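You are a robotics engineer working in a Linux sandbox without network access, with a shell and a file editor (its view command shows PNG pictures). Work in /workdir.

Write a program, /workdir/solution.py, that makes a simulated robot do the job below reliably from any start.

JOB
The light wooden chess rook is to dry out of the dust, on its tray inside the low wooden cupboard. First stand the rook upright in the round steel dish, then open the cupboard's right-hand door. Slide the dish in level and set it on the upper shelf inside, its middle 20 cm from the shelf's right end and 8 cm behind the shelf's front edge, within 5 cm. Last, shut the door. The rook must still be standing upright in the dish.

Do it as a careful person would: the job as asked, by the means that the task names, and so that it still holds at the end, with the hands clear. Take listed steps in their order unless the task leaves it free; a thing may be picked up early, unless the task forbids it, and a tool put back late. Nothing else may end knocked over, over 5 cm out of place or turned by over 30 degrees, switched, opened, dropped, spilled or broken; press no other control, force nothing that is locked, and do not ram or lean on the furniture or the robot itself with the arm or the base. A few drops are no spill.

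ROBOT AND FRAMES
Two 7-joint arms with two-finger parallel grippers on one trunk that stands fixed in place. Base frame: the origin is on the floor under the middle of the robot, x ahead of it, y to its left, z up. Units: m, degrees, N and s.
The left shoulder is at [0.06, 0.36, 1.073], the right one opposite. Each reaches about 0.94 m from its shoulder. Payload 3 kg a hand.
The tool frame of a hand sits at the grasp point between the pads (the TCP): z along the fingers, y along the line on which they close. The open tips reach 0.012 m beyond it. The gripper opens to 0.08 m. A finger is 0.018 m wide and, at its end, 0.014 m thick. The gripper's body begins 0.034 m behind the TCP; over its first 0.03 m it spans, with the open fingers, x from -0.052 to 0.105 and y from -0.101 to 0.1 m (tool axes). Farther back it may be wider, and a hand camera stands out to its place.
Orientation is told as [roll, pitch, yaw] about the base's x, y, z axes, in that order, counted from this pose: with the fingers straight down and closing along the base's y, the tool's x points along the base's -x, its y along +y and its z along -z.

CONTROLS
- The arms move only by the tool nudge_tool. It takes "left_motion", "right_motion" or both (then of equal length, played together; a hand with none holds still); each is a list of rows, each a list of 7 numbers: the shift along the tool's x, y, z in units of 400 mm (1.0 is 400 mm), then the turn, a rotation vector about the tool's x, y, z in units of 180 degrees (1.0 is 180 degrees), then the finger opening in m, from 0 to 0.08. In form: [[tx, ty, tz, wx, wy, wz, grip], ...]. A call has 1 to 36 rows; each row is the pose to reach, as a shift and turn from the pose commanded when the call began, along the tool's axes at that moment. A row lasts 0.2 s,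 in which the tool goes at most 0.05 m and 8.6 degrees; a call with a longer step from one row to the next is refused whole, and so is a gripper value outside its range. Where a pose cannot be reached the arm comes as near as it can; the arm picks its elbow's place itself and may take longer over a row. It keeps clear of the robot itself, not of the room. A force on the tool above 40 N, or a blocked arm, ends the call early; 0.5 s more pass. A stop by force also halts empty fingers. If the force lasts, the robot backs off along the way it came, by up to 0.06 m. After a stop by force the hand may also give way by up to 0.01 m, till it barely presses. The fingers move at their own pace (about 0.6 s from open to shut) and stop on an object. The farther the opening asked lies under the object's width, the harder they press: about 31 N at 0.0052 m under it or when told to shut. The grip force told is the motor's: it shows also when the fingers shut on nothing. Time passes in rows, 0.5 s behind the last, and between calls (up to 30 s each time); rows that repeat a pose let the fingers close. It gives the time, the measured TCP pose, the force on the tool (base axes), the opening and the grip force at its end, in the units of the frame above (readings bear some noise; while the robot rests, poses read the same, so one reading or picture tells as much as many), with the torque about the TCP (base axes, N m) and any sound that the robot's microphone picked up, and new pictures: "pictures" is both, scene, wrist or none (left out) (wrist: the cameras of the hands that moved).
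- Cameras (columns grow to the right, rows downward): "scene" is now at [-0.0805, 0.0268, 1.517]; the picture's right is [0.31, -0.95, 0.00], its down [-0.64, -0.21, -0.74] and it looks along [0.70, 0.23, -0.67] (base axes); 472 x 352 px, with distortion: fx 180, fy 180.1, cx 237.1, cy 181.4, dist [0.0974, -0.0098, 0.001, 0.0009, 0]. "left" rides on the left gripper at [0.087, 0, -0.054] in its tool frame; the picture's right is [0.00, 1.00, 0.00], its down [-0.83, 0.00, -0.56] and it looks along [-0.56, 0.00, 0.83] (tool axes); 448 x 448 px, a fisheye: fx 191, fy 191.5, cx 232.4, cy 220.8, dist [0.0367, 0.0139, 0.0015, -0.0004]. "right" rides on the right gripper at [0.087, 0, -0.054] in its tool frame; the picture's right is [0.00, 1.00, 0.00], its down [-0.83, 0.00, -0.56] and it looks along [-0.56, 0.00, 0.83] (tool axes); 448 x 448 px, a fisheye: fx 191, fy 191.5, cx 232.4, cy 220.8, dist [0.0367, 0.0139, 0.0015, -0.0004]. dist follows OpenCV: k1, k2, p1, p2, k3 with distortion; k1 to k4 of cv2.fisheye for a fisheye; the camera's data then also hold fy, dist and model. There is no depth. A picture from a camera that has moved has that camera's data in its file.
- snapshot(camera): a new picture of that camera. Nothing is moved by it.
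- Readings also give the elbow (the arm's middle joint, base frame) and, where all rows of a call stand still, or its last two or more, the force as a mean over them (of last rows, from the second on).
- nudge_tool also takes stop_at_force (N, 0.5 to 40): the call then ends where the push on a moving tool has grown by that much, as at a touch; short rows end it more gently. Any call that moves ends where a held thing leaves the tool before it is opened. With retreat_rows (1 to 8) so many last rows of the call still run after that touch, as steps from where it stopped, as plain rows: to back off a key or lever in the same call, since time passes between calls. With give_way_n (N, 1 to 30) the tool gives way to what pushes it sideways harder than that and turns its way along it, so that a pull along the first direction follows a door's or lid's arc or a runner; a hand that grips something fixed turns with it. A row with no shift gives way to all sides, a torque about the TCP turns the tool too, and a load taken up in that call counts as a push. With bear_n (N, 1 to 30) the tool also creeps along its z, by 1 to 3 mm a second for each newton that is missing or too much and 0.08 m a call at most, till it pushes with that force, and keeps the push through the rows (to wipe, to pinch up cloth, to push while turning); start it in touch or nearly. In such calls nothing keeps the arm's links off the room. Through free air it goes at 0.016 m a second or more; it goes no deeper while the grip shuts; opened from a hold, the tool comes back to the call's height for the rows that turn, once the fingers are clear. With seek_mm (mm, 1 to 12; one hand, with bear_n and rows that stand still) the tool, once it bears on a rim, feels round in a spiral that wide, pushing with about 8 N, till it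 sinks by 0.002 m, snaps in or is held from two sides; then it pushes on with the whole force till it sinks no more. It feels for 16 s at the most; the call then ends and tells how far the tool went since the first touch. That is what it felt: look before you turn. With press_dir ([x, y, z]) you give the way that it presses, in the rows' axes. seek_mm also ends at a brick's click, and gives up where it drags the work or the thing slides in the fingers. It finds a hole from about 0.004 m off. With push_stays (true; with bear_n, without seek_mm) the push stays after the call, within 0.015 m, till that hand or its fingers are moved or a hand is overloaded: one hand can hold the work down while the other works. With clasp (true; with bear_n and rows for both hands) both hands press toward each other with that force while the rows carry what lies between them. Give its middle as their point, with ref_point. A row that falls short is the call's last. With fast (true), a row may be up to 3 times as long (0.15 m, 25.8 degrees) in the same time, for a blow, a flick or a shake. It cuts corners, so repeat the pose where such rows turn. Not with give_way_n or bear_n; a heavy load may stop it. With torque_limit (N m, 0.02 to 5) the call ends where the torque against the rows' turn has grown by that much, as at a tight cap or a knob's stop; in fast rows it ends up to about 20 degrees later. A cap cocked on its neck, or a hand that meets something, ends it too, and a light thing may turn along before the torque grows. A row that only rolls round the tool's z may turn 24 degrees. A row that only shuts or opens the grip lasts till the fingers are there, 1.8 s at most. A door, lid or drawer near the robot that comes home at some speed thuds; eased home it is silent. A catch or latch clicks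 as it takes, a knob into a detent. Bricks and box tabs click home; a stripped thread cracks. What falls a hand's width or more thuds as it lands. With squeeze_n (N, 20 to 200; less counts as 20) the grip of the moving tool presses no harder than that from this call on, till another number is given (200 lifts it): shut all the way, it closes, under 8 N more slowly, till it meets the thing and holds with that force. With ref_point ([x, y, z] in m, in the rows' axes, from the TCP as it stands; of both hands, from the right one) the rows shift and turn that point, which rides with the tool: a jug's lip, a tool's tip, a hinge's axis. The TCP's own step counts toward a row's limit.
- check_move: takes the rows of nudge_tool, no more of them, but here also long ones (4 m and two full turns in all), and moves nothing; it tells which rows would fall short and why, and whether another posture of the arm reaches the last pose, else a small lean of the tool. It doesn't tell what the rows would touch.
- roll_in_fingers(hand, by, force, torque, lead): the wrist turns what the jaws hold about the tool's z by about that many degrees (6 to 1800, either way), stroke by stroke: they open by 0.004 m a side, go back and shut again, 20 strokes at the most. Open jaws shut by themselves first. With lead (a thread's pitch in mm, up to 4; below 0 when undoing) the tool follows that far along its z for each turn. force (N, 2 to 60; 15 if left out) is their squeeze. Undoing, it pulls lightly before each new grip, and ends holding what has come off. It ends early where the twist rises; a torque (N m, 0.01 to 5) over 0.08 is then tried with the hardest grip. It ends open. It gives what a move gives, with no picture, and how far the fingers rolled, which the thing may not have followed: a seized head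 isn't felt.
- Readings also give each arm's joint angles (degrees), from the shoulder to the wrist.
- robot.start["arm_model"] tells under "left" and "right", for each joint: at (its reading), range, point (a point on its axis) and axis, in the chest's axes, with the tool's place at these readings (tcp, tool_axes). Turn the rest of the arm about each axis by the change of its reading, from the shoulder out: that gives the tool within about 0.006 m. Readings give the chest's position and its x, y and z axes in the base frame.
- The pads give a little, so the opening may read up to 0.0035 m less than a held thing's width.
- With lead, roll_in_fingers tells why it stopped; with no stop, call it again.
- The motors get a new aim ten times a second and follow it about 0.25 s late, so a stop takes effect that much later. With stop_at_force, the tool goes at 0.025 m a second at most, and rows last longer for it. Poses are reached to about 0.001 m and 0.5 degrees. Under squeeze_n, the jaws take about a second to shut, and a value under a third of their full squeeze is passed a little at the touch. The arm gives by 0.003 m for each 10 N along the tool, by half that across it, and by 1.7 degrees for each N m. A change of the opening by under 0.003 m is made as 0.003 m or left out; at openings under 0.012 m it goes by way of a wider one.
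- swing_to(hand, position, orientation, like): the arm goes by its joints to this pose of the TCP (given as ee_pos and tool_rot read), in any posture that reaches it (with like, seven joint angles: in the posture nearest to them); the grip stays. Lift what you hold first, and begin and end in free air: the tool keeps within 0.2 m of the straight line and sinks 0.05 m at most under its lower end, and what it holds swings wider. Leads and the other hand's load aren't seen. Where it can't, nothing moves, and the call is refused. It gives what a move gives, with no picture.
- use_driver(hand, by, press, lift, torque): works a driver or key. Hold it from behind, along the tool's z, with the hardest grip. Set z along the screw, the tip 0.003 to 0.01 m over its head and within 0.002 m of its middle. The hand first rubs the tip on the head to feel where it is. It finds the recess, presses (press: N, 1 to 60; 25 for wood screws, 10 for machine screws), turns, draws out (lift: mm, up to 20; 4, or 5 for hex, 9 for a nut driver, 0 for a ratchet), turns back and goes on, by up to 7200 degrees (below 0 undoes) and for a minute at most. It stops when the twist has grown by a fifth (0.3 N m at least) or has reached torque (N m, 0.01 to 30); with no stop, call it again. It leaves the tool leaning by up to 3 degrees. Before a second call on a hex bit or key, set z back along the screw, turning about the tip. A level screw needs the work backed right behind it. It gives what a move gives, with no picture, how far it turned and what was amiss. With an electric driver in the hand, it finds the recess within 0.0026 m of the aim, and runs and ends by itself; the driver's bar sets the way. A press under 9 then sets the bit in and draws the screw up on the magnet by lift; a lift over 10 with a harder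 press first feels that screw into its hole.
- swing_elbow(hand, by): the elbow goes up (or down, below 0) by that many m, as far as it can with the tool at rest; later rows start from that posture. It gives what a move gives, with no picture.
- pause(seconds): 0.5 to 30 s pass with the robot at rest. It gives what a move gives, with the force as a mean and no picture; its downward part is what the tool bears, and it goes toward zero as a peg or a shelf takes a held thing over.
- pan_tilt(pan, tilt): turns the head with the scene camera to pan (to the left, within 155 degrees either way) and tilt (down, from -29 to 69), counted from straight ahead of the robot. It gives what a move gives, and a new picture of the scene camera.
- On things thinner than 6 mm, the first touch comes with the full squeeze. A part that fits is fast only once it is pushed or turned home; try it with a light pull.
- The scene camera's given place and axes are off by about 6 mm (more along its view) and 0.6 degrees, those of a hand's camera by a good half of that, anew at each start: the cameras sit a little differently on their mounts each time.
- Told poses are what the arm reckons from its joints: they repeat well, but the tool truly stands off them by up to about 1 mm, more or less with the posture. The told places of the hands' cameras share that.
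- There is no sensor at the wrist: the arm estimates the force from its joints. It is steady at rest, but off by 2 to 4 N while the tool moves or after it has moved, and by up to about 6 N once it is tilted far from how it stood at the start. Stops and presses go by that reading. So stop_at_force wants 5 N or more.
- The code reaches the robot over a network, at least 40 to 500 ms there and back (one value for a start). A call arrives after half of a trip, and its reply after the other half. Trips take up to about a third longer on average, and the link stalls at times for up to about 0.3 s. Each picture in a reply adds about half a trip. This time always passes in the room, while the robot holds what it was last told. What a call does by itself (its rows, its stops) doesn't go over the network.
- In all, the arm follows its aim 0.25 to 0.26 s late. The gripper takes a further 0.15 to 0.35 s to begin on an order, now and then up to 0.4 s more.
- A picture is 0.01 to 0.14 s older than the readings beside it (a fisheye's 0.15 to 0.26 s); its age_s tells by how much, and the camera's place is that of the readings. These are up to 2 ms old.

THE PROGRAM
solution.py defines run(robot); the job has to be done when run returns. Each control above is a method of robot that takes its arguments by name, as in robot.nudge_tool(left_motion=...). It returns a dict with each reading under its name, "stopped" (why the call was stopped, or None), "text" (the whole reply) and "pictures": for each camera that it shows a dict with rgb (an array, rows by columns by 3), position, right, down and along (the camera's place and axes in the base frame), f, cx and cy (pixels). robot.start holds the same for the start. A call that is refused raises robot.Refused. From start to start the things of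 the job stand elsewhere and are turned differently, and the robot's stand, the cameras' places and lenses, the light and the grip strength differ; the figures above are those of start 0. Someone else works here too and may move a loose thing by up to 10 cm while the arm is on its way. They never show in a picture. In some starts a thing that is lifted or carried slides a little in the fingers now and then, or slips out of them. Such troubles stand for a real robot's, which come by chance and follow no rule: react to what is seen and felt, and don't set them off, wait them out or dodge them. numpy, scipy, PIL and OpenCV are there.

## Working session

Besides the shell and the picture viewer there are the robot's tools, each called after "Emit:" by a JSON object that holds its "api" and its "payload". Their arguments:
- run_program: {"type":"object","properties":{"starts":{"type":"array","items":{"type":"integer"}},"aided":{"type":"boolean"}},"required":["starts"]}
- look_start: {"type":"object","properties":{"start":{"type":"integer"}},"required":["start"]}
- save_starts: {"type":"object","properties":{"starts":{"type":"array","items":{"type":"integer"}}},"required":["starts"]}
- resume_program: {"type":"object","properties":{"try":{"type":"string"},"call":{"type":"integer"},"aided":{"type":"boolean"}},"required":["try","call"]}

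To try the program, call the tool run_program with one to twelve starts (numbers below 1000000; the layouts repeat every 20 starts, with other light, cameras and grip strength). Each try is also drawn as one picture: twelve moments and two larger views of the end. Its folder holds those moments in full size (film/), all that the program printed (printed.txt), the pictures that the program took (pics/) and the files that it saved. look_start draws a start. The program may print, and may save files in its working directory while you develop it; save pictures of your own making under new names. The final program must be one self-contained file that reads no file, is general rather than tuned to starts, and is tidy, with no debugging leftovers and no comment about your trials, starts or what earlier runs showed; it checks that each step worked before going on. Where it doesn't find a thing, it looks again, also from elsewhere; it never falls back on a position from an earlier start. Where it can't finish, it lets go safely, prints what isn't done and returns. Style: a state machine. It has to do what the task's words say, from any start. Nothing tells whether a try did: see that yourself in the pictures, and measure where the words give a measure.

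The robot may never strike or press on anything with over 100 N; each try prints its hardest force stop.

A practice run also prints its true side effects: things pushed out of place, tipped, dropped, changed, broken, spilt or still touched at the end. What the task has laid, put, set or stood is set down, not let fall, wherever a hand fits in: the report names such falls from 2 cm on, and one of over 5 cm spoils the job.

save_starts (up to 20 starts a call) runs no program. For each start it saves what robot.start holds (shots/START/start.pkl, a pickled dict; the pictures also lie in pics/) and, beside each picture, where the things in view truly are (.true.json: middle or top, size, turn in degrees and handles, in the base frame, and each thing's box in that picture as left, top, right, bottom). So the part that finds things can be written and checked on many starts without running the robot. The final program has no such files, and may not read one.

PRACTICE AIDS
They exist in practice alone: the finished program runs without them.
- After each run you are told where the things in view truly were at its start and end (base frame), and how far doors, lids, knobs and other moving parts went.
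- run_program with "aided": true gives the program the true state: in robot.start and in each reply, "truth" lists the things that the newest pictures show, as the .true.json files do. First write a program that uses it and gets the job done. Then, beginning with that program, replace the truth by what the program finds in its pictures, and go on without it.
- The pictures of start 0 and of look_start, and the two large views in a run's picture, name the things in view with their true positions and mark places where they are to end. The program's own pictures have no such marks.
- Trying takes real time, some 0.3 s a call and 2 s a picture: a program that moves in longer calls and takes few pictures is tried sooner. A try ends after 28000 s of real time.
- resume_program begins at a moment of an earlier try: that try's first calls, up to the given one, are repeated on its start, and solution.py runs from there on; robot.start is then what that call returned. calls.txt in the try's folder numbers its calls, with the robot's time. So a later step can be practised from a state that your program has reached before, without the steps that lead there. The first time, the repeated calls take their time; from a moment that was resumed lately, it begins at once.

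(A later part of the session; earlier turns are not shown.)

```bash
cd /workdir && wc -l src/*.py dev/*.py && cat src/a_head.py src/b_motion.py
```

```text
  144 src/a_head.py
  337 src/b_motion.py
  354 src/c_vision.py
  107 src/d_routes.py
  352 src/e_job.py
   49 dev/cam.py
   22 dev/col.py
   16 dev/dbg1.py
   22 dev/e1.py
   26 dev/e2.py
   13 dev/e3.py
   47 dev/e4.py
   29 dev/e5.py
   20 dev/feas.py
   28 dev/feas2.py
   76 dev/lib0.py
   37 dev/load.py
   14 dev/mont.py
    3 dev/stub_clutter.py
   17 dev/stubs.py
   17 dev/t_clut.py
   11 dev/t_coarse.py
   22 dev/t_lines.py
   24 dev/t_vis.py
   19 dev/tab.py
   24 dev/topple.py
   56 dev/wrap.py
 1886 total
"""Stand the rook in the dish, put the dish on the cupboard's upper shelf and shut the door.

Poses are 4 x 4 matrices. The job is laid out in the cupboard's frame, which is found in the
pictures: its origin lies on the floor under the right-hand door's hinge, x points into the
cupboard, y to the left along its front and z up. Lengths are in m and angles in degrees.
"""
from collections import Counter, namedtuple
from contextlib import suppress
from itertools import product

import cv2
import numpy as np
from scipy import ndimage
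from scipy.optimize import minimize
from scipy.signal import fftconvolve
from scipy.spatial import cKDTree
from scipy.spatial.transform import Rotation

# The cupboard's build.
WIDTH, DEPTH, TOP = 0.797, 0.41, 0.80
BOARD, PLINTH = 0.018, 0.08
SEAM_X, SEAM_Y = 0.019, 0.3985
HANDLE = np.array([-0.038, 0.352, 0.72])
SHELF, SHELF_FRONT, SHELF_RIGHT = 0.449, 0.035, 0.02

# The dish, and the rook's outline as radius over height.
DISH_RADIUS, DISH_HEIGHT, DISH_FLARE = 0.0585, 0.034, 22.0
DISH_FLOOR, DISH_FLOOR_RADIUS = 0.014, 0.049
ROOK_OUTLINE = np.array([(0.0, 0.015), (0.005, 0.0155), (0.011, 0.013), (0.016, 0.009),
                         (0.038, 0.0085), (0.041, 0.012), (0.056, 0.0122)])
ROOK_HEIGHT, ROOK_HEAD = 0.056, 0.047
ROOK_LYING_HEIGHT, ROOK_LYING_TILT = 0.0138, 93.5

# The job.
GOAL = np.array([SHELF_FRONT + 0.08, SHELF_RIGHT + 0.20, SHELF])
ROOK_SEAT = np.array([0.006, 0, DISH_FLOOR])    # a little away from where the dish is held
DOOR_OPEN, DOOR_WIDE, DOOR_SHUT = 83.0, 72.0, 2.5
WIDE = 0.08
UP = np.array([0.0, 0.0, 1.0])


class Trouble(Exception):
    """A step did not go as it should."""


# ---------------------------------------------------------------- geometry

DOWNWARD = np.diag([-1.0, 1.0, -1.0, 1.0])


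def shift(offset):
    pose = np.eye(4)
    pose[:3, 3] = offset
    return pose


def turn(axis, angle):
    i, j = {"x": (1, 2), "y": (2, 0), "z": (0, 1)}[axis]
    pose = np.eye(4)
    pose[i, i] = pose[j, j] = np.cos(np.radians(angle))
    pose[j, i] = np.sin(np.radians(angle))
    pose[i, j] = -pose[j, i]
    return pose


def tool(place, heading, lean=0.0, spin=0.0):
    """Fingers down at a place, leaning toward a heading, then spun about their own length."""
    return shift(place) @ turn("z", heading) @ turn("y", -lean) @ DOWNWARD @ turn("z", spin)


def raised(pose, height):
    return shift(height * UP) @ pose


def backed(pose, distance):
    return pose @ shift(-distance * UP)


def out_of(frame, points):
    return points @ frame[:3, :3].T + frame[:3, 3]


def into(frame, points):
    return (points - frame[:3, 3]) @ frame[:3, :3]


def bearing(angle):
    angle = np.radians(angle)
    return np.stack([np.cos(angle), np.sin(angle), np.zeros_like(angle)], axis=-1)


def heading_of(vector):
    return np.degrees(np.arctan2(vector[1], vector[0]))


def level_distance(a, b):
    return np.linalg.norm((a - b)[..., :2], axis=-1)


def lattice(*axes):
    return np.stack(np.meshgrid(*axes, indexing="ij"), axis=-1)


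def turn_between(a, b):
    """The rotation vector (radians, in a's axes) that takes pose a to pose b."""
    return Rotation.from_matrix(a[..., :3, :3].swapaxes(-1, -2) @ b[..., :3, :3]).as_rotvec()


def apart(a, b):
    return np.linalg.norm(a[:3, 3] - b[:3, 3]), np.degrees(np.linalg.norm(turn_between(a, b)))


def blend(a, b, share):
    pose = a + share * (b - a)
    pose[..., :3, :3] = a[..., :3, :3] @ Rotation.from_rotvec(share * turn_between(a, b)).as_matrix()
    return pose


def eased(count):
    """So many shares of a way, closer together at its two ends."""
    return (1 - np.cos(np.linspace(0, np.pi, count + 1)[1:])) / 2


def box_distance(points, box):
    beyond = np.maximum(np.subtract(box[0], points), np.subtract(points, box[1]))
    return np.linalg.norm(np.maximum(beyond, 0), axis=-1) + np.minimum(beyond.max(axis=-1), 0)


def box_hit(origin, rays, box):
    """Which rays from an origin pass through a box."""
    near, far = 0.0, np.inf
    for i in range(3):
        a, b = ((side[i] - origin[i]) / (rays[..., i] + 1e-12) for side in box)
        near, far = np.maximum(near, np.minimum(a, b)), np.minimum(far, np.maximum(a, b))
    return near < far



def descend(cost, guess, step, tolerance, *args):
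    """Walk downhill from a guess, with first steps of the given size."""
    simplex = np.vstack([guess, guess + step * np.eye(len(guess))])
    return minimize(cost, guess, args, "Nelder-Mead",
                    options={"initial_simplex": simplex, "xatol": tolerance, "fatol": np.inf})

# ---------------------------------------------------------------- the room and the arms

CUPBOARD = ((0, 0, PLINTH), (DEPTH, WIDTH, TOP))
DOOR = ((0, 0, PLINTH), (BOARD, SEAM_Y, TOP))
DOOR_BAR = ((-0.044, 0.346, 0.585), (0, 0.358, 0.755))
LEFT_DOOR = ((0, SEAM_Y, PLINTH), (BOARD, WIDTH, TOP))
TOP_BOARD = ((SEAM_X, 0, TOP - BOARD), (DEPTH, WIDTH, TOP))
FURNITURE = [
    TOP_BOARD,
    ((SEAM_X, 0, 0), (DEPTH, BOARD, TOP)),              # right side
    ((SHELF_FRONT, 0, 0), (DEPTH, WIDTH, SHELF)),       # shelf and all below it
    ((0, SEAM_Y, 0), (DEPTH, WIDTH, TOP)),              # left half
    ((-0.044, 0.439, 0.585), (0, 0.451, 0.755)),        # left handle
    ((DEPTH, -2, 0), (2, 2, 3)),                        # wall behind
    ((-2, WIDTH + 0.24, 0), (2, 2, 3)),                 # wall on the left
    ((-0.46, -2, TOP - 0.05), (2, -0.15, TOP)),         # top of the bench on the right
    ((-0.46, -2, 0), (2, -0.24, TOP)),                  # its frame
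    ((-0.02, -2, 0), (2, -0.17, TOP + 0.1)),            # room for what lies on it
    ((0.2, -2, 0), (2, -0.15, TOP + 0.4)),              # and for what stands at its back
]
TRUNK = [((-0.2, -0.48, 0.70), (0.18, 0.48, 0.74)), ((-0.1, -0.1, 0), (0.1, 0.1, 0.74)),
         ((-0.16, -0.06, 0.74), (-0.05, 0.06, 1.58))]

# Balls (x, y, z, radius; tool axes) that fill the hand, and the radii of those along the arm.
HAND_BALLS = np.array(
    [(0, y, z, 0.021) for y in (-0.082, -0.05, -0.017, 0.017, 0.05, 0.082) for z in (-0.053, -0.088)]
    + [(-0.042, y, z, 0.013) for y in (-0.009, 0.009) for z in (-0.055, -0.07)]
    + [(0.092, 0, -0.064, 0.021), (0.055, 0, -0.08, 0.01), (0, 0.065, -0.135, 0.028),
       (0, -0.07, -0.11, 0.018), (0, 0, -0.14, 0.048)])
ARM_RADII = np.array([0.09, 0.07, 0.065, 0.065, 0.065, 0.065, 0.06, 0.06, 0.06, 0.058,
                      0.048, 0.036, 0.038, 0.05, 0.052, 0.05, 0.044])
RADII = np.concatenate([ARM_RADII, HAND_BALLS[:, 3], [0.008, 0.012] * 2])
ROOT, LINKS, FORE = slice(0, 4), slice(4, len(ARM_RADII)), slice(13, None)
HAND, FINGERS = slice(len(ARM_RADII), -4), slice(-4, None)
FOLDED = np.array([0.0, -30.0, 0.0, 130.0, 0.0, 80.0, 0.0])

# A grip: the openings to come with and to shut to, the widths that tell a hold, and the squeeze.
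Grip = namedtuple("Grip", "opening shut least most squeeze")
NO_GRIP = Grip(WIDE, WIDE, np.inf, np.inf, 20)
Route = namedtuple("Route", "poses grip cost", defaults=(NO_GRIP, 0.0))
Plan = namedtuple("Plan", "arm joints poses grip cost crowded")


def shortfall(have, want):
    return (np.maximum(want - have, 0) / want) ** 2


class Room:
    """Where the cupboard stands, how far its door is open and what stands about on it."""

    def __init__(self, frame):
        self.frame = frame
        self.door = 0.0
        self.things = cKDTree(np.zeros((0, 3)))

    def furniture_gap(self, balls, door=None):
        inside = into(self.frame, balls)
        on_door = into(turn("z", self.door if door is None else door), inside)
        gaps = [box_distance(inside, box) for box in FURNITURE]
        gaps += [box_distance(on_door, box) for box in (DOOR, DOOR_BAR)]
        return np.min(gaps, axis=0) - RADII

    def things_gap(self, balls):
        distance = self.things.query(into(self.frame, balls), distance_upper_bound=0.1)[0]
        return np.minimum(distance - RADII, 0.1)


class Arm:
    """One arm: its kinematics, for many postures at once, and its moves."""

    def __init__(self, body, name):
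        self.body, self.name = body, name
        start = body.robot.start
        model = start["arm_model"][name]
        chest = shift(start["chest position"])
        chest[:3, :3] = np.transpose(start["chest axes"])
        self.rest = np.array(model["at"])
        self.low, self.high = np.transpose(model["range"])
        self.points = out_of(chest, np.array(model["point"]))
        self.axes = np.array(model["axis"]) @ chest[:3, :3].T
        self.axes /= np.linalg.norm(self.axes, axis=1, keepdims=True)
        self.skews = np.cross(np.eye(3), self.axes[:, None])
        self.tool = shift(model["tcp"])
        self.tool[:3, :3] = Rotation.from_matrix(np.transpose(model["tool_axes"])).as_matrix()
        self.tool = chest @ self.tool
        self.aim = self.pose
        self.opening = WIDE
        self.mount = np.eye(4)    # how its camera sits off the told pose

    def read(self, what):
        return np.array(self.body.reading[f"{self.name}_{what}"])

    @property
    def joints(self):
        return self.read("joint angles")

    @property
    def pose(self):
        pose = shift(self.read("ee_pos"))
        pose[:3, :3] = Rotation.from_euler("xyz", self.read("tool_rot"), degrees=True).as_matrix()
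        return pose @ DOWNWARD

    def forward(self, joints):
        """The tool's poses, and each joint's point and axis, for rows of joint angles."""
        angles = np.radians(joints - self.rest)[..., None, None]
        moved = np.tile(np.eye(4), (len(joints), 1, 1))
        rotation, offset = moved[:, :3, :3], moved[:, :3, 3]
        points, axes = np.empty((2, len(joints), 7, 3))
        for i, skew in enumerate(self.skews):
            points[:, i] = rotation @ self.points[i] + offset
            axes[:, i] = rotation @ self.axes[i]
            rotation[:] = rotation @ (np.eye(3) + np.sin(angles[:, i]) * skew
                                      + (1 - np.cos(angles[:, i])) * (skew @ skew))
            offset[:] = points[:, i] - rotation @ self.points[i]
        return moved @ self.tool, points, axes

    def inverse(self, goals, joints, rounds):
        """Joint angles near the given ones that reach the goals, and which of them do."""
        for _ in range(rounds):
            poses, points, axes = self.forward(joints)
            twist = (poses[:, :3, :3] @ turn_between(poses, goals)[..., None])[..., 0]
            error = np.hstack([(goals - poses)[:, :3, 3], 0.3 * twist])
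            effect = np.concatenate([np.cross(axes, poses[:, None, :3, 3] - points), 0.3 * axes], 2)
            damped = effect.swapaxes(1, 2) @ effect + 2e-4 * np.eye(6)
            step = np.degrees(effect @ np.linalg.solve(damped, error[..., None]))[..., 0]
            step /= np.maximum(1, np.abs(step).max(axis=1, keepdims=True) / 25)
            joints = np.clip(joints + step, self.low + 4, self.high - 4)
        return joints, np.linalg.norm(error, axis=1) < 0.002

    def balls(self, joints, opening):
        """The middles of the balls that fill arm, hand and fingers, in the order of RADII."""
        poses, points, axes = self.forward(joints)
        shoulder, upper, elbow, wrist = (points[:, i] for i in (0, 2, 3, 4))
        fore = axes[:, 4] * np.sign(np.sum(axes[:, 4] * (wrist - elbow), axis=1, keepdims=True))
        side, tcp, along = axes[:, 5], poses[:, :3, 3], poses[:, :3, 2]
        links = [shoulder - 0.26 * UP, shoulder - 0.14 * UP,
                 shoulder - 0.065 * axes[:, 1], shoulder + 0.065 * axes[:, 1],
                 0.6 * shoulder + 0.4 * upper, 0.28 * shoulder + 0.72 * upper,
                 elbow - 0.055 * axes[:, 3], elbow + 0.055 * axes[:, 3],
                 wrist - 0.3 * fore, wrist - 0.23 * fore, wrist - 0.17 * fore + 0.045 * side,
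                 wrist - 0.115 * fore + 0.08 * side, wrist - 0.06 * fore + 0.088 * side,
                 wrist + 0.08 * side, wrist + 0.01 * side, tcp - 0.2 * along, tcp - 0.265 * along]
        hand = tcp[:, None] + HAND_BALLS[:, :3] @ poses[:, :3, :3].swapaxes(1, 2)
        half = np.reshape(opening, (-1, 1)) / 2
        fingers = [tcp + sign * (half + out) * poses[:, :3, 1] + ahead * along
                   for sign in (-1, 1) for out, ahead in ((0.007, 0.004), (0.013, -0.018))]
        return np.concatenate([np.stack(links, 1), hand, np.stack(fingers, 1)], axis=1)

    def seeds(self, goals):
        """Some postures for each goal from which to look for one that reaches it."""
        toward = goals[:, :2, 3] - self.points[0, :2]
        facing = heading_of(toward.T) * np.sign(self.axes[0, 2])
        found = [np.tile(self.joints, (len(goals), 1))]
        for elbow, wrist in ((0, 0), (-45, 0), (45, 0), (0, -110), (0, 110)):
            joints = np.tile([-0.8 * elbow, 35.0, elbow, 120, wrist, 45, -45], (len(goals), 1))
            joints[:, 0] += facing
            poses, _, axes = self.forward(joints)
            aside, ahead = (np.sum(goals[:, :3, 0] * poses[:, :3, i], axis=1) for i in (1, 0))
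            joints[:, 6] += heading_of((ahead, aside)) * np.sum(axes[:, 6] * poses[:, :3, 2], axis=1)
            found.append(joints)
        return np.concatenate(found)

    def play(self, poses, **options):
        """Run one row for each pose (base frame). Tells why it stopped, or None."""
        for first in range(0, len(poses), 36):
            part = poses[first:first + 36]
            rows = [np.r_[into(self.aim, pose[:3, 3]) / 0.4, turn_between(self.aim, pose) / np.pi,
                          self.opening].tolist() for pose in part]
            self.body.reading = self.body.robot.nudge_tool(**{f"{self.name}_motion": rows}, **options)
            stopped = self.body.reading["stopped"]
            distance, angle = apart(self.pose, part[-1])
            if stopped or distance > 0.015 or angle > 5:
                self.aim = self.pose
                return stopped or "the arm fell short"
            self.aim = part[-1]
        return None

    def move(self, *poses, pace=0.045):
        """Go through poses (cupboard frame) in free air, by straight legs eased in and out."""
        rows = [self.aim]
        for pose in poses:
            start, end = rows[-1], self.body.room.frame @ pose
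            distance, angle = apart(start, end)
            count = max(2, int(np.ceil(np.pi / 2 * max(distance / pace, angle / 8.4))))
            rows += [blend(start, end, share) for share in eased(count)]
        stopped = self.play(rows[1:])
        self.aim = self.pose
        if stopped:
            raise Trouble(stopped)

    def feel(self, pose, force=10, pace=0.004):
        """Creep to a pose (cupboard frame) and stop at a touch."""
        end = self.body.room.frame @ pose
        distance, angle = apart(self.aim, end)
        count = max(1, int(np.ceil(max(distance / pace, angle / 4))))
        return self.play([blend(self.aim, end, (i + 1) / count) for i in range(count)],
                         stop_at_force=force)

    def set_fingers(self, opening, **options):
        self.opening = float(opening)
        self.play([self.aim] * 2, **options)

    def holds(self, grip):
        return self.opening == grip.shut and grip.least < self.read("width") < grip.most

    def swing(self, joints):
        """Go straight to these joint angles, in pieces short enough to keep to that way."""
        start = self.joints
        count = max(1, int(np.ceil(np.abs(joints - start)[:6].max() / 50)))
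        for between in np.linspace(start, joints, count + 1)[1:]:
            pose = self.forward(between[None])[0][0]
            angles = Rotation.from_matrix((pose @ DOWNWARD)[:3, :3]).as_euler("xyz", degrees=True)
            self.body.reading = self.body.robot.swing_to(
                hand=self.name, position=pose[:3, 3].tolist(), orientation=angles.tolist(),
                like=between.tolist())
            if self.body.reading["stopped"]:
                self.aim = self.pose
                raise Trouble(f"the {self.name} arm was stopped on its way")
            self.aim = pose

    @property
    def here(self):
        """The commanded pose in the cupboard's frame."""
        return np.linalg.inv(self.body.room.frame) @ self.aim


class Body:
    """Both arms: picks the arm, route and posture for a step and brings the arm there."""

    def __init__(self, robot):
        self.robot, self.reading = robot, robot.start
        self.room = None
        self.arms = [Arm(self, "left"), Arm(self, "right")]
        self.random = np.random.default_rng(0)

    def other(self, arm):
        return self.arms[arm is self.arms[0]]

    def gaps(self, balls, door=None):
        """Each ball's distance from the furniture, the trunk and its own arm's root."""
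        gap = self.room.furniture_gap(balls, door)
        for box in TRUNK:
            gap = np.minimum(gap, box_distance(balls, box) - RADII)
        to_root = np.linalg.norm(balls[:, FORE, None] - balls[:, None, ROOT], axis=-1) - RADII[ROOT]
        gap[:, FORE] = np.minimum(gap[:, FORE], to_root.min(axis=2) - RADII[FORE])
        return gap

    def rate(self, arm, routes, doors):
        """Follow all routes in the arm's model; the best plan for that arm, or None."""
        keys = self.room.frame @ np.array([route.poses for route in routes])
        joints = arm.seeds(keys[:, 0])
        which = np.arange(len(joints)) % len(routes)
        first, fine = arm.inverse(keys[which, 0], joints, 30)
        which, first, joints = which[fine], first[fine], first[fine]
        openings = np.array([route.grip.opening for route in routes])
        least = np.full((len(which), 5), np.inf)
        stops = [(0, 0, 0.0)]
        for leg in range(1, keys.shape[1]):
            a, b = keys[:, leg - 1], keys[:, leg]
            size = max(np.linalg.norm((a - b)[:, :3, 3], axis=1).max() / 0.05,
                       np.linalg.norm(turn_between(a, b), axis=1).max() / 0.25)
            stops += [(leg - 1, leg, share) for share in np.linspace(0, 1, int(size) + 2)[1:]]
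        for a, b, share in stops:
            if not len(which):
                return None
            before = joints
            joints, fine = arm.inverse(blend(keys[which, a], keys[which, b], share), joints, 5)
            balls = arm.balls(joints, openings[which])
            gap = self.gaps(balls, doors and doors[a] + share * (doors[b] - doors[a]))
            slack = np.minimum(joints - arm.low, arm.high - joints)
            slack[:, 3] = np.minimum(slack[:, 3], joints[:, 3] - 30)    # an elbow nearly straight
            least = np.minimum(least, np.stack(
                [gap[:, LINKS].min(1), gap[:, HAND].min(1), self.room.things_gap(balls).min(1),
                 slack.min(1), 45 - np.abs(joints - before).max(1)], axis=1))
            fine &= (least[:, 0] > 0.008) & (least[:, 1] > 0.002) & (least[:, 3:] > 0).all(axis=1)
            which, first, joints, least = which[fine], first[fine], joints[fine], least[fine]
        if not len(which):
            return None
        cost = shortfall(least, np.array([0.05, 0.02, 0.02, 30, 30])) @ [2, 1, 2, 2, 1]
        cost += np.array([route.cost for route in routes])[which]
        cost += np.abs(first - arm.joints).mean(axis=1) / 200 + np.abs(first[:, 2]) / 400
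        best = cost.argmin()
        route = routes[which[best]]
        return Plan(arm, first[best], route.poses, route.grip, cost[best], least[best, 2] < 0)

    def plan(self, routes, doors=None, arms=None):
        """The best of the routes; doors gives the door's angle at each pose, if it moves."""
        plans = [self.rate(arm, routes, doors) for arm in arms or self.arms] if routes else []
        return min(filter(None, plans), key=lambda plan: plan.cost, default=None)

    def free(self, arm, joints):
        """How far these postures keep from everything, the other arm included."""
        balls = arm.balls(joints, arm.opening)
        other = self.other(arm)
        others = other.balls(other.joints[None], other.opening)[0]
        to_other = np.min([np.linalg.norm(balls - ball, axis=-1) - radius
                           for ball, radius in zip(others, RADII)], axis=0) - RADII - 0.02
        gap = np.minimum.reduce([self.gaps(balls), self.room.things_gap(balls), to_other])
        return gap[:, LINKS.start:].min(axis=1)

    def travel(self, arm, goal):
        """Swing an empty hand to a posture, by way of another one if something is in the way."""
        share = np.linspace(0, 1, 16)
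        for spread in np.linspace(0, 1, 400):
            start = arm.joints
            via = (start + goal) / 2
            via += spread * (self.random.uniform() * (FOLDED - via) + self.random.normal(0, 25, 7))
            via = np.clip(via, arm.low + 4, arm.high - 4)
            free = self.free(arm, np.vstack([np.linspace(start, via, 16), np.linspace(via, goal, 16)]))
            wanted = np.r_[free[0] + 0.03 * share, free[-1] + 0.03 * share[::-1]] - 0.002
            if np.abs(goal - start).max() < 2 or np.all(free >= np.minimum(wanted, 0.03 - 0.02 * spread)):
                with suppress(self.robot.Refused):
                    if spread:
                        arm.swing(via)
                    return arm.swing(goal)
        raise Trouble(f"the {arm.name} arm has no clear way")

    def park(self, arm):
        """Fold an arm up, turned as far outward as the room lets it."""
        postures = FOLDED - np.outer([50, 35, 20, 5], np.eye(7)[0])
        gap = self.room.furniture_gap(arm.balls(postures, WIDE))[:, LINKS.start:].min(axis=1)
        posture = postures[np.minimum(gap, 0.06).argmax()]
        if np.abs(arm.joints - posture).max() > 10:
            self.travel(arm, posture)

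    def begin(self, plan):
        """Clear the other arm away and bring the plan's arm to its first pose."""
        if plan is None:
            raise Trouble("neither arm can make the move")
        self.park(self.other(plan.arm))
        self.travel(plan.arm, plan.joints)
        if plan.arm.opening != plan.grip.opening:
            plan.arm.set_fingers(plan.grip.opening)
        plan.arm.move(plan.poses[0])
        return plan.arm
```

```bash
cd /workdir && cat src/d_routes.py
```

```text
# ---------------------------------------------------------------- routes to choose from
#
# A route that moves something runs: hover, grip, poses on the way, place, away.

HEAD_GRIP = Grip(0.046, 0.02, 0.0215, 0.033, 20)
NECK_GRIP = Grip(0.03, 0.013, 0.0145, 0.026, 20)
ENDS_GRIP = Grip(0.074, 0.051, 0.0525, 0.063, 20)
RIM_GRIP = Grip(0.03, 0.0, 0.0012, 0.009, 200)
BAR_GRIP = Grip(0.04, 0.0, 0.008, 0.018, 200)


def top_tours(aside):
    """Three pairs of looks at the cupboard's top from over its front edge, each from another side."""
    for swing, bias, way in product((70, 55, 40), (-15, 0, 15), (1, -1)):
        looks = [(0.05, 0.40, -swing, 10), (-0.04, 0.30, 0, 20), (0.05, 0.20, swing, 10)]
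        poses = [tool((x, y + aside, TOP + 0.19), heading + bias, lean) @ shift((0.5 * step, step, 0))
                 for x, y, heading, lean in looks for step in (-0.018, 0.018)]
        yield Route(poses[::way], cost=(70 - swing + abs(bias)) / 50)


def close_tours(middle):
    """Three looks at a place on the top from close above, the hand turning between them."""
    for heading, height, back, way in product((-40, 0, 40), (0.12, 0.15), (0, 0.03, 0.06, 0.1), (1, -1)):
        place = (min(middle[0], DEPTH / 2) - back, middle[1], TOP + height)
        yield Route([tool(place, heading + way * side) for side in (-65, 0, 65)],
                    cost=abs(heading) / 200 + 10 * (height + back))


def shelf_tours(aside):
    """Three looks at the shelf through the open door, from low to high."""
    for heading, (lean, spin), way in product((-30, 0, 30), ((22, 90), (22, -90), (22, 0)), (1, -1)):
        looks = [(0.03, 0.0, 0.11), (-0.02, 0.05, 0.14), (-0.05, -0.05, 0.2)]
        yield Route([tool((x, GOAL[1] + way * y + aside, SHELF + z), heading, lean, spin)
                     for x, y, z in looks], cost=abs(heading) / 100)


def hop(take, place, height, grip, cost):
    """Lift a thing till the tool is so high above the top, take it over and put it down."""
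    lifted, over = (raised(pose, max(TOP + height - pose[2, 3], 0.012)) for pose in (take, place))
    return Route([backed(take, 0.06), take, lifted, over, place, backed(place, 0.06)], grip, cost)


def standing_routes(rook, spot, lift):
    """Take the standing rook by its head to a spot."""
    for heading, twist, lean in product(range(-180, 180, 15), (-30, 0, 30), (0, 15)):
        yield hop(tool(rook[:3, 3] + ROOK_HEAD * UP, heading, lean),
                  tool(spot + ROOK_HEAD * UP, heading + twist, lean),
                  lift + ROOK_HEAD, HEAD_GRIP, abs(heading) / 300 + abs(twist) / 200 + lean / 20)


def lying_grip(rook, along, lean, spin):
    """A grip on the fallen rook that keeps the fingertips just off what it lies on."""
    place = out_of(rook, along * UP)
    place[2] = max(place[2], rook_points(rook)[:, 2].min() + 0.018)
    return tool(place, heading_of(-rook[:3, 2]), lean, spin)


def righting_routes(rook, spot, lift):
    """Take the fallen rook by its head, leaning toward its foot, and tip it up to stand on a spot."""
    for (last_lean, spin), twist in product(((67, 0), (42, 180)), range(-90, 91, 30)):
        take = lying_grip(rook, ROOK_HEAD, max(tilt_of(rook) - last_lean, 0), spin)
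        stood = shift(spot) @ turn("z", heading_of(rook[:3, 2]) + twist)
        yield hop(take, stood @ np.linalg.inv(rook) @ take, lift + ROOK_HEAD,
                  HEAD_GRIP._replace(opening=0.04), abs(twist) / 300)


def freeing_routes(rook, spot, lift):
    """Take the fallen rook from straight above and lay it on a spot, its foot toward the wall."""
    grips = [(ROOK_HEAD, 0, HEAD_GRIP._replace(opening=0.036)), (ROOK_HEIGHT / 2, 0, NECK_GRIP),
             (ROOK_HEIGHT / 2, 90, ENDS_GRIP)]
    for (along, spin, grip), flip, heading in product(grips, (0, 180), (160, 200)):
        take = lying_grip(rook, along, 0, spin + flip)
        yield hop(take, lying_rook(spot, heading) @ np.linalg.inv(rook) @ take, lift + 0.03, grip, spin / 180)


def rim_grip(dish, heading, spin, roll):
    """A pinch on the dish's near wall, leaning as that wall does."""
    return tool(dish + 0.0275 * UP - 0.055 * bearing(heading), heading, DISH_FLARE, spin) @ turn("y", roll)


def dish_routes(places, rook_offset):
    """Carry the dish level through these places, held at a side that the rook leaves free."""
    for first, last, spin, roll in product(range(-60, 61, 20), range(-45, 46, 15), (90, -90), (-20, 0, 20)):
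        headings = [first] * 2 + [last] * (len(places) - 2)
        poses = [rim_grip(place, heading, spin, roll) for place, heading in zip(places, headings)]
        in_the_way = max(0, -rook_offset @ bearing(first) - 0.005)
        yield Route([backed(poses[0], 0.05), *poses, backed(poses[-1], 0.05)], RIM_GRIP,
                    abs(roll) / 60 + abs(first - last) / 300 + 200 * in_the_way)


def way_in(start, end, lift):
    """The dish's places from the top, out over the front edge, down and in over the shelf."""
    return [start, start + lift * UP, np.array([-0.085, max(start[1], end[1]), TOP + lift]),
            np.array([-0.085, end[1], TOP - 0.14]), np.array([-0.04, end[1], SHELF + 0.018]),
            end + 0.018 * UP, end]


def door_routes(angles):
    """Hold the handle's bar while the door goes through these angles; the hand may turn round it."""
    holds = ((28, 0), (40, 0), (55, 0), (62, 180), (75, 180))
    for (lean, spin), first, last in product(holds, range(-45, 46, 15), range(-45, 46, 15)):
        poses = [turn("z", angle) @ tool(HANDLE, heading, lean, spin)
                 for angle, heading in zip(angles, np.linspace(first, last, len(angles)))]
        yield Route([backed(poses[0], 0.05), *poses, backed(poses[-1], 0.05)], BAR_GRIP,
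                    abs(first - last) / (2 * np.ptp(angles) + 1))
```

```bash
cd /workdir && cat src/e_job.py
```

```text
# ---------------------------------------------------------------- the job

class Job:
    """The states of the job. Each one does its step, checks it and names the next state."""

    def __init__(self, robot):
        self.robot = robot
        self.body = Body(robot)
        self.room = None
        self.main = None                    # the arm nearer to the shelf
        self.dish = self.rook = None        # the middle of the dish's underside; the pose of the rook's foot
        self.clutter = np.zeros((0, 3))     # points that fill the other things on the top
        self.plan, self.trail = None, []    # the step under way, and the poses that its load has passed
        self.troubles = Counter()

    # States that look.

    def locate(self):
        pictures = self.robot.start["pictures"]
        views = [View(pictures[name], self.body, arm)
                 for name, arm in zip(("scene", "left", "right"), (None, *self.body.arms))]
        frame = find_cupboard(views)
        for pan in (0, 45, -45, 90, -90):
            if frame is None:
                views.append(View(self.robot.pan_tilt(pan=pan, tilt=40)["pictures"]["scene"], self.body, None))
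                frame = find_cupboard(views)
        if frame is None:
            raise Trouble("the cupboard is not in sight")
        self.room = self.body.room = Room(frame)
        self.main = min(self.body.arms, key=lambda arm: level_distance(arm.points[0], out_of(frame, GOAL)))
        return "survey"

    def survey(self):
        views = self.tour(top_tours(self.in_turn("survey", 0.0, 0.12, -0.08)))
        if self.room.door < DOOR_SHUT and not refine_cupboard(views):
            raise Trouble("the cupboard's edges are not where its outline says")
        self.clutter = find_clutter(views)
        self.update_door(views)
        self.rook, self.dish = None, find_dish(views[::2], TOP)
        if self.dish is None and self.room.door > DOOR_WIDE:
            return "check_shelf"
        self.need(self.dish, "dish")
        self.rook = find_rook(views[::2], TOP, self.dish)
        return self.next_step() if upright(self.rook) else "search"

    def search(self):
        aside = self.in_turn("search", (0.04, 0.05, 0), (0.03, 0.22, 0), (0, -0.1, 0))
        views = self.tour(close_tours(self.dish + aside if self.rook is None else middle_of(self.rook)))
        dish = find_dish(views, TOP)
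        self.dish = self.dish if dish is None else dish
        self.rook = find_rook(views, TOP, self.dish)
        self.need(self.rook, "rook")
        return self.next_step()

    def check_shelf(self):
        views = self.tour(shelf_tours(self.in_turn("check_shelf", 0.0, 0.03, -0.03)))
        self.rook, self.dish = None, find_dish(views, SHELF)
        self.need(self.dish, "dish")
        self.rook = find_rook(views, SHELF, self.dish)
        self.need(self.rook, "rook")
        if not self.rook_in_dish(DISH_FLOOR_RADIUS):
            return "fetch_dish"
        return "shut_door" if level_distance(self.dish, GOAL) < 0.03 else "stow_dish"

    def check_door(self):
        self.update_door(self.tour(top_tours(0.0)))
        return "shut_door" if self.room.door > DOOR_SHUT else "retire"

    # States that act.

    def move_rook(self):
        self.mind(rook=False)
        spot = self.dish + ROOK_SEAT
        arm = self.begin(standing_routes(self.rook, spot, self.tallest(self.rook[:3, 3], spot, 0.02) + 0.009))
        _, take, lifted, *rest = self.plan.poses
        moved = self.rook_shift(arm)
        self.take(moved @ take)
        self.rook = None
        self.carry(moved @ lifted, rest[0])
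        self.put(*self.follow_dish(np.array(rest)))
        return "survey"

    def right_rook(self):
        self.mind(rook=False)
        middle = middle_of(self.rook)
        ways = [(spot, self.tallest(middle, spot, 0.05) + 0.015) for spot in self.free_spots(middle)]
        routes = [route for way in ways for route in righting_routes(self.rook, *way)]
        plan = self.choose(routes)
        if plan is None or plan.crowded or self.in_turn("right_rook", False, False, True):
            routes = [route for way in ways for route in freeing_routes(self.rook, *way)]
        self.transfer(self.rook_shift(self.begin(routes)))
        return "survey"

    def open_door(self):
        self.swing_door(DOOR_OPEN)
        self.release(self.plan.poses[-1])
        return "survey"

    def stow_dish(self):
        self.mind(dish=False, rook=False)
        if self.dish[2] < (SHELF + TOP) / 2:
            self.carry_dish([self.dish, self.dish + 0.012 * UP, GOAL + 0.012 * UP, GOAL])
        else:
            self.carry_dish(way_in(self.dish, GOAL, self.lift_from(self.dish)))
        return "check_shelf"

    def fetch_dish(self):
        self.mind(dish=False, rook=False)
        spot = self.free_spots(GOAL)[0]
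        self.carry_dish(way_in(spot, self.dish, self.lift_from(spot))[::-1])
        return "survey"

    def shut_door(self):
        self.swing_door(0.0)
        self.plan.arm.feel(turn("z", -0.4) @ self.plan.poses[-2], force=25, pace=0.001)
        self.release(self.plan.poses[-1])
        return "check_door"

    def retire(self):
        self.body.park(self.plan.arm)

    # Looking and judging.

    def in_turn(self, state, *choices):
        """Another choice each time that a state has met trouble."""
        return choices[self.troubles[state] % len(choices)]

    def look(self, arm):
        return View(self.robot.snapshot(camera=arm.name)["pictures"][arm.name], self.body, arm)

    def tour(self, routes):
        self.mind()
        arm = self.begin(routes)
        views = [self.look(arm)]
        for pose in self.plan.poses[1:]:
            arm.move(pose)
            views.append(self.look(arm))
        return views

    @staticmethod
    def need(thing, name):
        if thing is None:
            raise Trouble(f"the {name} is not in sight")

    def update_door(self, views):
        """Keep the angle at which the hand left the door, unless the pictures show another."""
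        seen = find_door(views)
        if abs(seen - self.room.door) > DOOR_SHUT:
            self.room.door = seen

    def rook_shift(self, arm):
        """A last look from close by: how far the rook is off the planned place."""
        offset = find_rook_again(self.look(arm), self.rook)
        if offset is None:
            raise Trouble("the rook is no longer where it was")
        return shift(offset)

    def dish_shift(self, arm):
        dish = find_dish([self.look(arm)], self.dish[2])
        if dish is None or level_distance(dish, self.dish) > 0.012:
            raise Trouble("the dish is no longer where it was")
        return shift(dish - self.dish)

    def rook_in_dish(self, within):
        return upright(self.rook) and level_distance(self.rook[:3, 3], self.dish) < within

    def next_step(self):
        """Drop the dish and the rook from the clutter, and go on from how they stand."""
        own = cKDTree(rook_points(self.rook)[:, :2]).query(self.clutter[:, :2])[0] < 0.022
        own |= level_distance(self.clutter, self.dish) < DISH_RADIUS + 0.025
        self.clutter = self.clutter[~own]
        self.mind()
        if not upright(self.rook):
            return "right_rook"
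        if not self.rook_in_dish(0.025):
            return "move_rook"
        return "stow_dish" if self.room.door > DOOR_WIDE else "open_door"

    # What stands in the way.

    def mind(self, dish=True, rook=True):
        """Set the things that the arms keep clear of."""
        points = [self.clutter]
        if dish and self.dish is not None:
            points.append(dish_points(self.dish))
        if rook and self.rook is not None:
            points.append(rook_points(self.rook))
        self.room.things = cKDTree(np.vstack(points))

    def tallest(self, start, end, reach):
        """The height of the tallest thing within reach of a way across the top."""
        points = self.room.things.data
        near = level_distance(points[:, None], np.linspace(start, end, 15)).min(axis=1) < reach
        return points[near, 2].max(initial=TOP) - TOP

    def lift_from(self, dish):
        return self.tallest(dish, way_in(dish, GOAL, 0)[2], DISH_RADIUS - 0.005) + 0.018

    def free_spots(self, near):
        """Three spots on the front half of the top with room about them, the handiest first."""
        spots = lattice(np.arange(0.09, 0.23, 0.01), np.arange(0.08, 0.6, 0.01), [TOP]).reshape(-1, 3)
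        room = np.minimum(self.room.things.query(spots + 0.03 * UP)[0], 0.1)
        worth, best = room - 0.1 * level_distance(spots, near), []
        for _ in range(3):
            best.append(spots[worth.argmax()])
            worth[level_distance(spots, best[-1]) < 0.05] = -np.inf
        return best

    # Handling.

    def choose(self, routes):
        """The main arm's camera is the calibrated one, so that arm is asked first."""
        return self.body.plan(routes, arms=[self.main]) or self.body.plan(routes)

    def begin(self, routes, doors=None):
        """Choose one of the routes and bring its arm to its start."""
        plan = self.body.plan(list(routes), doors) if doors else self.choose(list(routes))
        self.mind()
        if plan is None:
            raise Trouble("neither arm can make the move")
        self.plan = plan
        return self.body.begin(plan)

    def take(self, pose):
        arm, grip = self.plan.arm, self.plan.grip
        self.trail = [pose]
        arm.move(backed(pose, 0.04))
        arm.feel(pose)
        if apart(arm.here, pose)[0] > 0.005:
            raise Trouble("the fingers met something on their way")
        arm.set_fingers(grip.shut, squeeze_n=grip.squeeze)
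        self.check_hold()

    def check_hold(self):
        if not self.plan.arm.holds(self.plan.grip):
            raise Trouble("the fingers do not hold the thing")

    def carry(self, *poses):
        for pose in poses:
            self.plan.arm.move(pose, pace=0.025)
            self.trail.append(pose)
            self.check_hold()

    def follow_dish(self, poses):
        """Bring the held rook over the dish as it stands now; gives the poses to put it and to leave."""
        arm = self.plan.arm
        for _ in range(3):
            dish = find_dish([self.look(arm)], TOP)
            self.need(dish, "dish")
            moved, self.dish = dish - self.dish, dish
            poses = shift(moved) @ poses
            if np.linalg.norm(moved) < 0.012:
                self.carry(poses[0])
                return poses[1:]
            self.mind()
            plan = self.body.plan([Route([arm.here, *poses], self.plan.grip)], arms=[arm])
            if plan is None or plan.crowded:
                break
            self.carry(poses[0])
        raise Trouble("the dish is no longer where it was")

    def lower(self, place):
        """Lower the load till it touches something; tells whether that was at its place."""
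        arm = self.plan.arm
        arm.feel(raised(place, 0.008), force=8)
        touched = arm.feel(raised(arm.here, -0.018), force=6, pace=0.001)
        self.check_hold()
        return touched and apart(arm.here, place)[0] < 0.01

    def put(self, place, away):
        if not self.lower(place):
            raise Trouble("the load does not come to stand where it should")
        self.release(away)

    def release(self, away):
        self.trail = []
        self.plan.arm.set_fingers(self.plan.grip.opening)
        self.plan.arm.move(away, pace=0.02)

    def transfer(self, moved):
        _, take, lifted, *way, place, away = self.plan.poses
        self.take(moved @ take)
        self.carry(moved @ lifted, *way)
        self.put(place, away)

    def carry_dish(self, places):
        self.transfer(self.dish_shift(self.begin(dish_routes(places, middle_of(self.rook) - self.dish))))
        self.dish, self.rook = places[-1], shift(places[-1] - self.dish) @ self.rook

    def swing_door(self, goal):
        start = self.room.door
        angles = list(np.linspace(start, goal, 9))
        arm = self.begin(door_routes(angles), [start, *angles, goal])
        self.take(self.plan.poses[1])
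        self.trail = []
        first, last = turn("z", -start) @ self.plan.poses[1], turn("z", -goal) @ self.plan.poses[-2]
        stopped = arm.play([self.room.frame @ turn("z", start + share * (goal - start))
                            @ blend(first, last, share) for share in eased(36)])
        self.check_hold()
        if stopped:
            self.room.door = max(heading_of(arm.here[:3, 3]) % 360 - heading_of(HANDLE), 0.0)
            raise Trouble(stopped)
        self.room.door = goal

    def let_go(self):
        """Put a load back by the way it came, open the fingers and draw the hand back."""
        arm, grip = self.plan.arm, self.plan.grip
        if self.trail and arm.holds(grip):
            take, *passed = self.trail
            try:
                arm.move(*passed[::-1], pace=0.025)
                self.lower(take)
            except Trouble:
                if arm.holds(grip):
                    raise
        if self.trail or arm.opening == grip.shut != grip.opening:
            self.release(backed(arm.here, 0.04))

    def undone(self):
        steps = {"stand the rook in the dish": self.rook_in_dish(DISH_FLOOR_RADIUS),
                 "set the dish on the shelf": self.dish is not None and np.linalg.norm(self.dish - GOAL) < 0.05,
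                 "shut the door": self.room is None or self.room.door < DOOR_SHUT}
        return [step for step, done in steps.items() if not done]


# For each state: where to go on when it meets trouble, and how often it may be entered.
STATES = {"locate": (None, 1), "survey": ("survey", 30), "search": ("search", 20),
          "move_rook": ("survey", 10), "right_rook": ("survey", 14), "open_door": ("survey", 4),
          "stow_dish": ("survey", 8), "check_shelf": ("survey", 8), "fetch_dish": ("survey", 3),
          "shut_door": ("check_door", 4), "check_door": ("check_door", 5), "retire": (None, 1)}


def run(robot):
    job, entered, state = Job(robot), Counter(), "locate"
    while state and entered[state] < STATES[state][1]:
        entered[state] += 1
        try:
            state = getattr(job, state)()
        except (Trouble, robot.Refused) as trouble:
            print(f"{state}: {trouble}")
            job.troubles[state] += 1
            state = STATES[state][0]
            try:
                if job.plan:
                    job.let_go()
            except (Trouble, robot.Refused) as worse:
                print(f"letting go: {worse}")
                state = None
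    undone = job.undone()
    print("Not done: " + "; ".join(undone) + "." if undone else "The job is done.")
```

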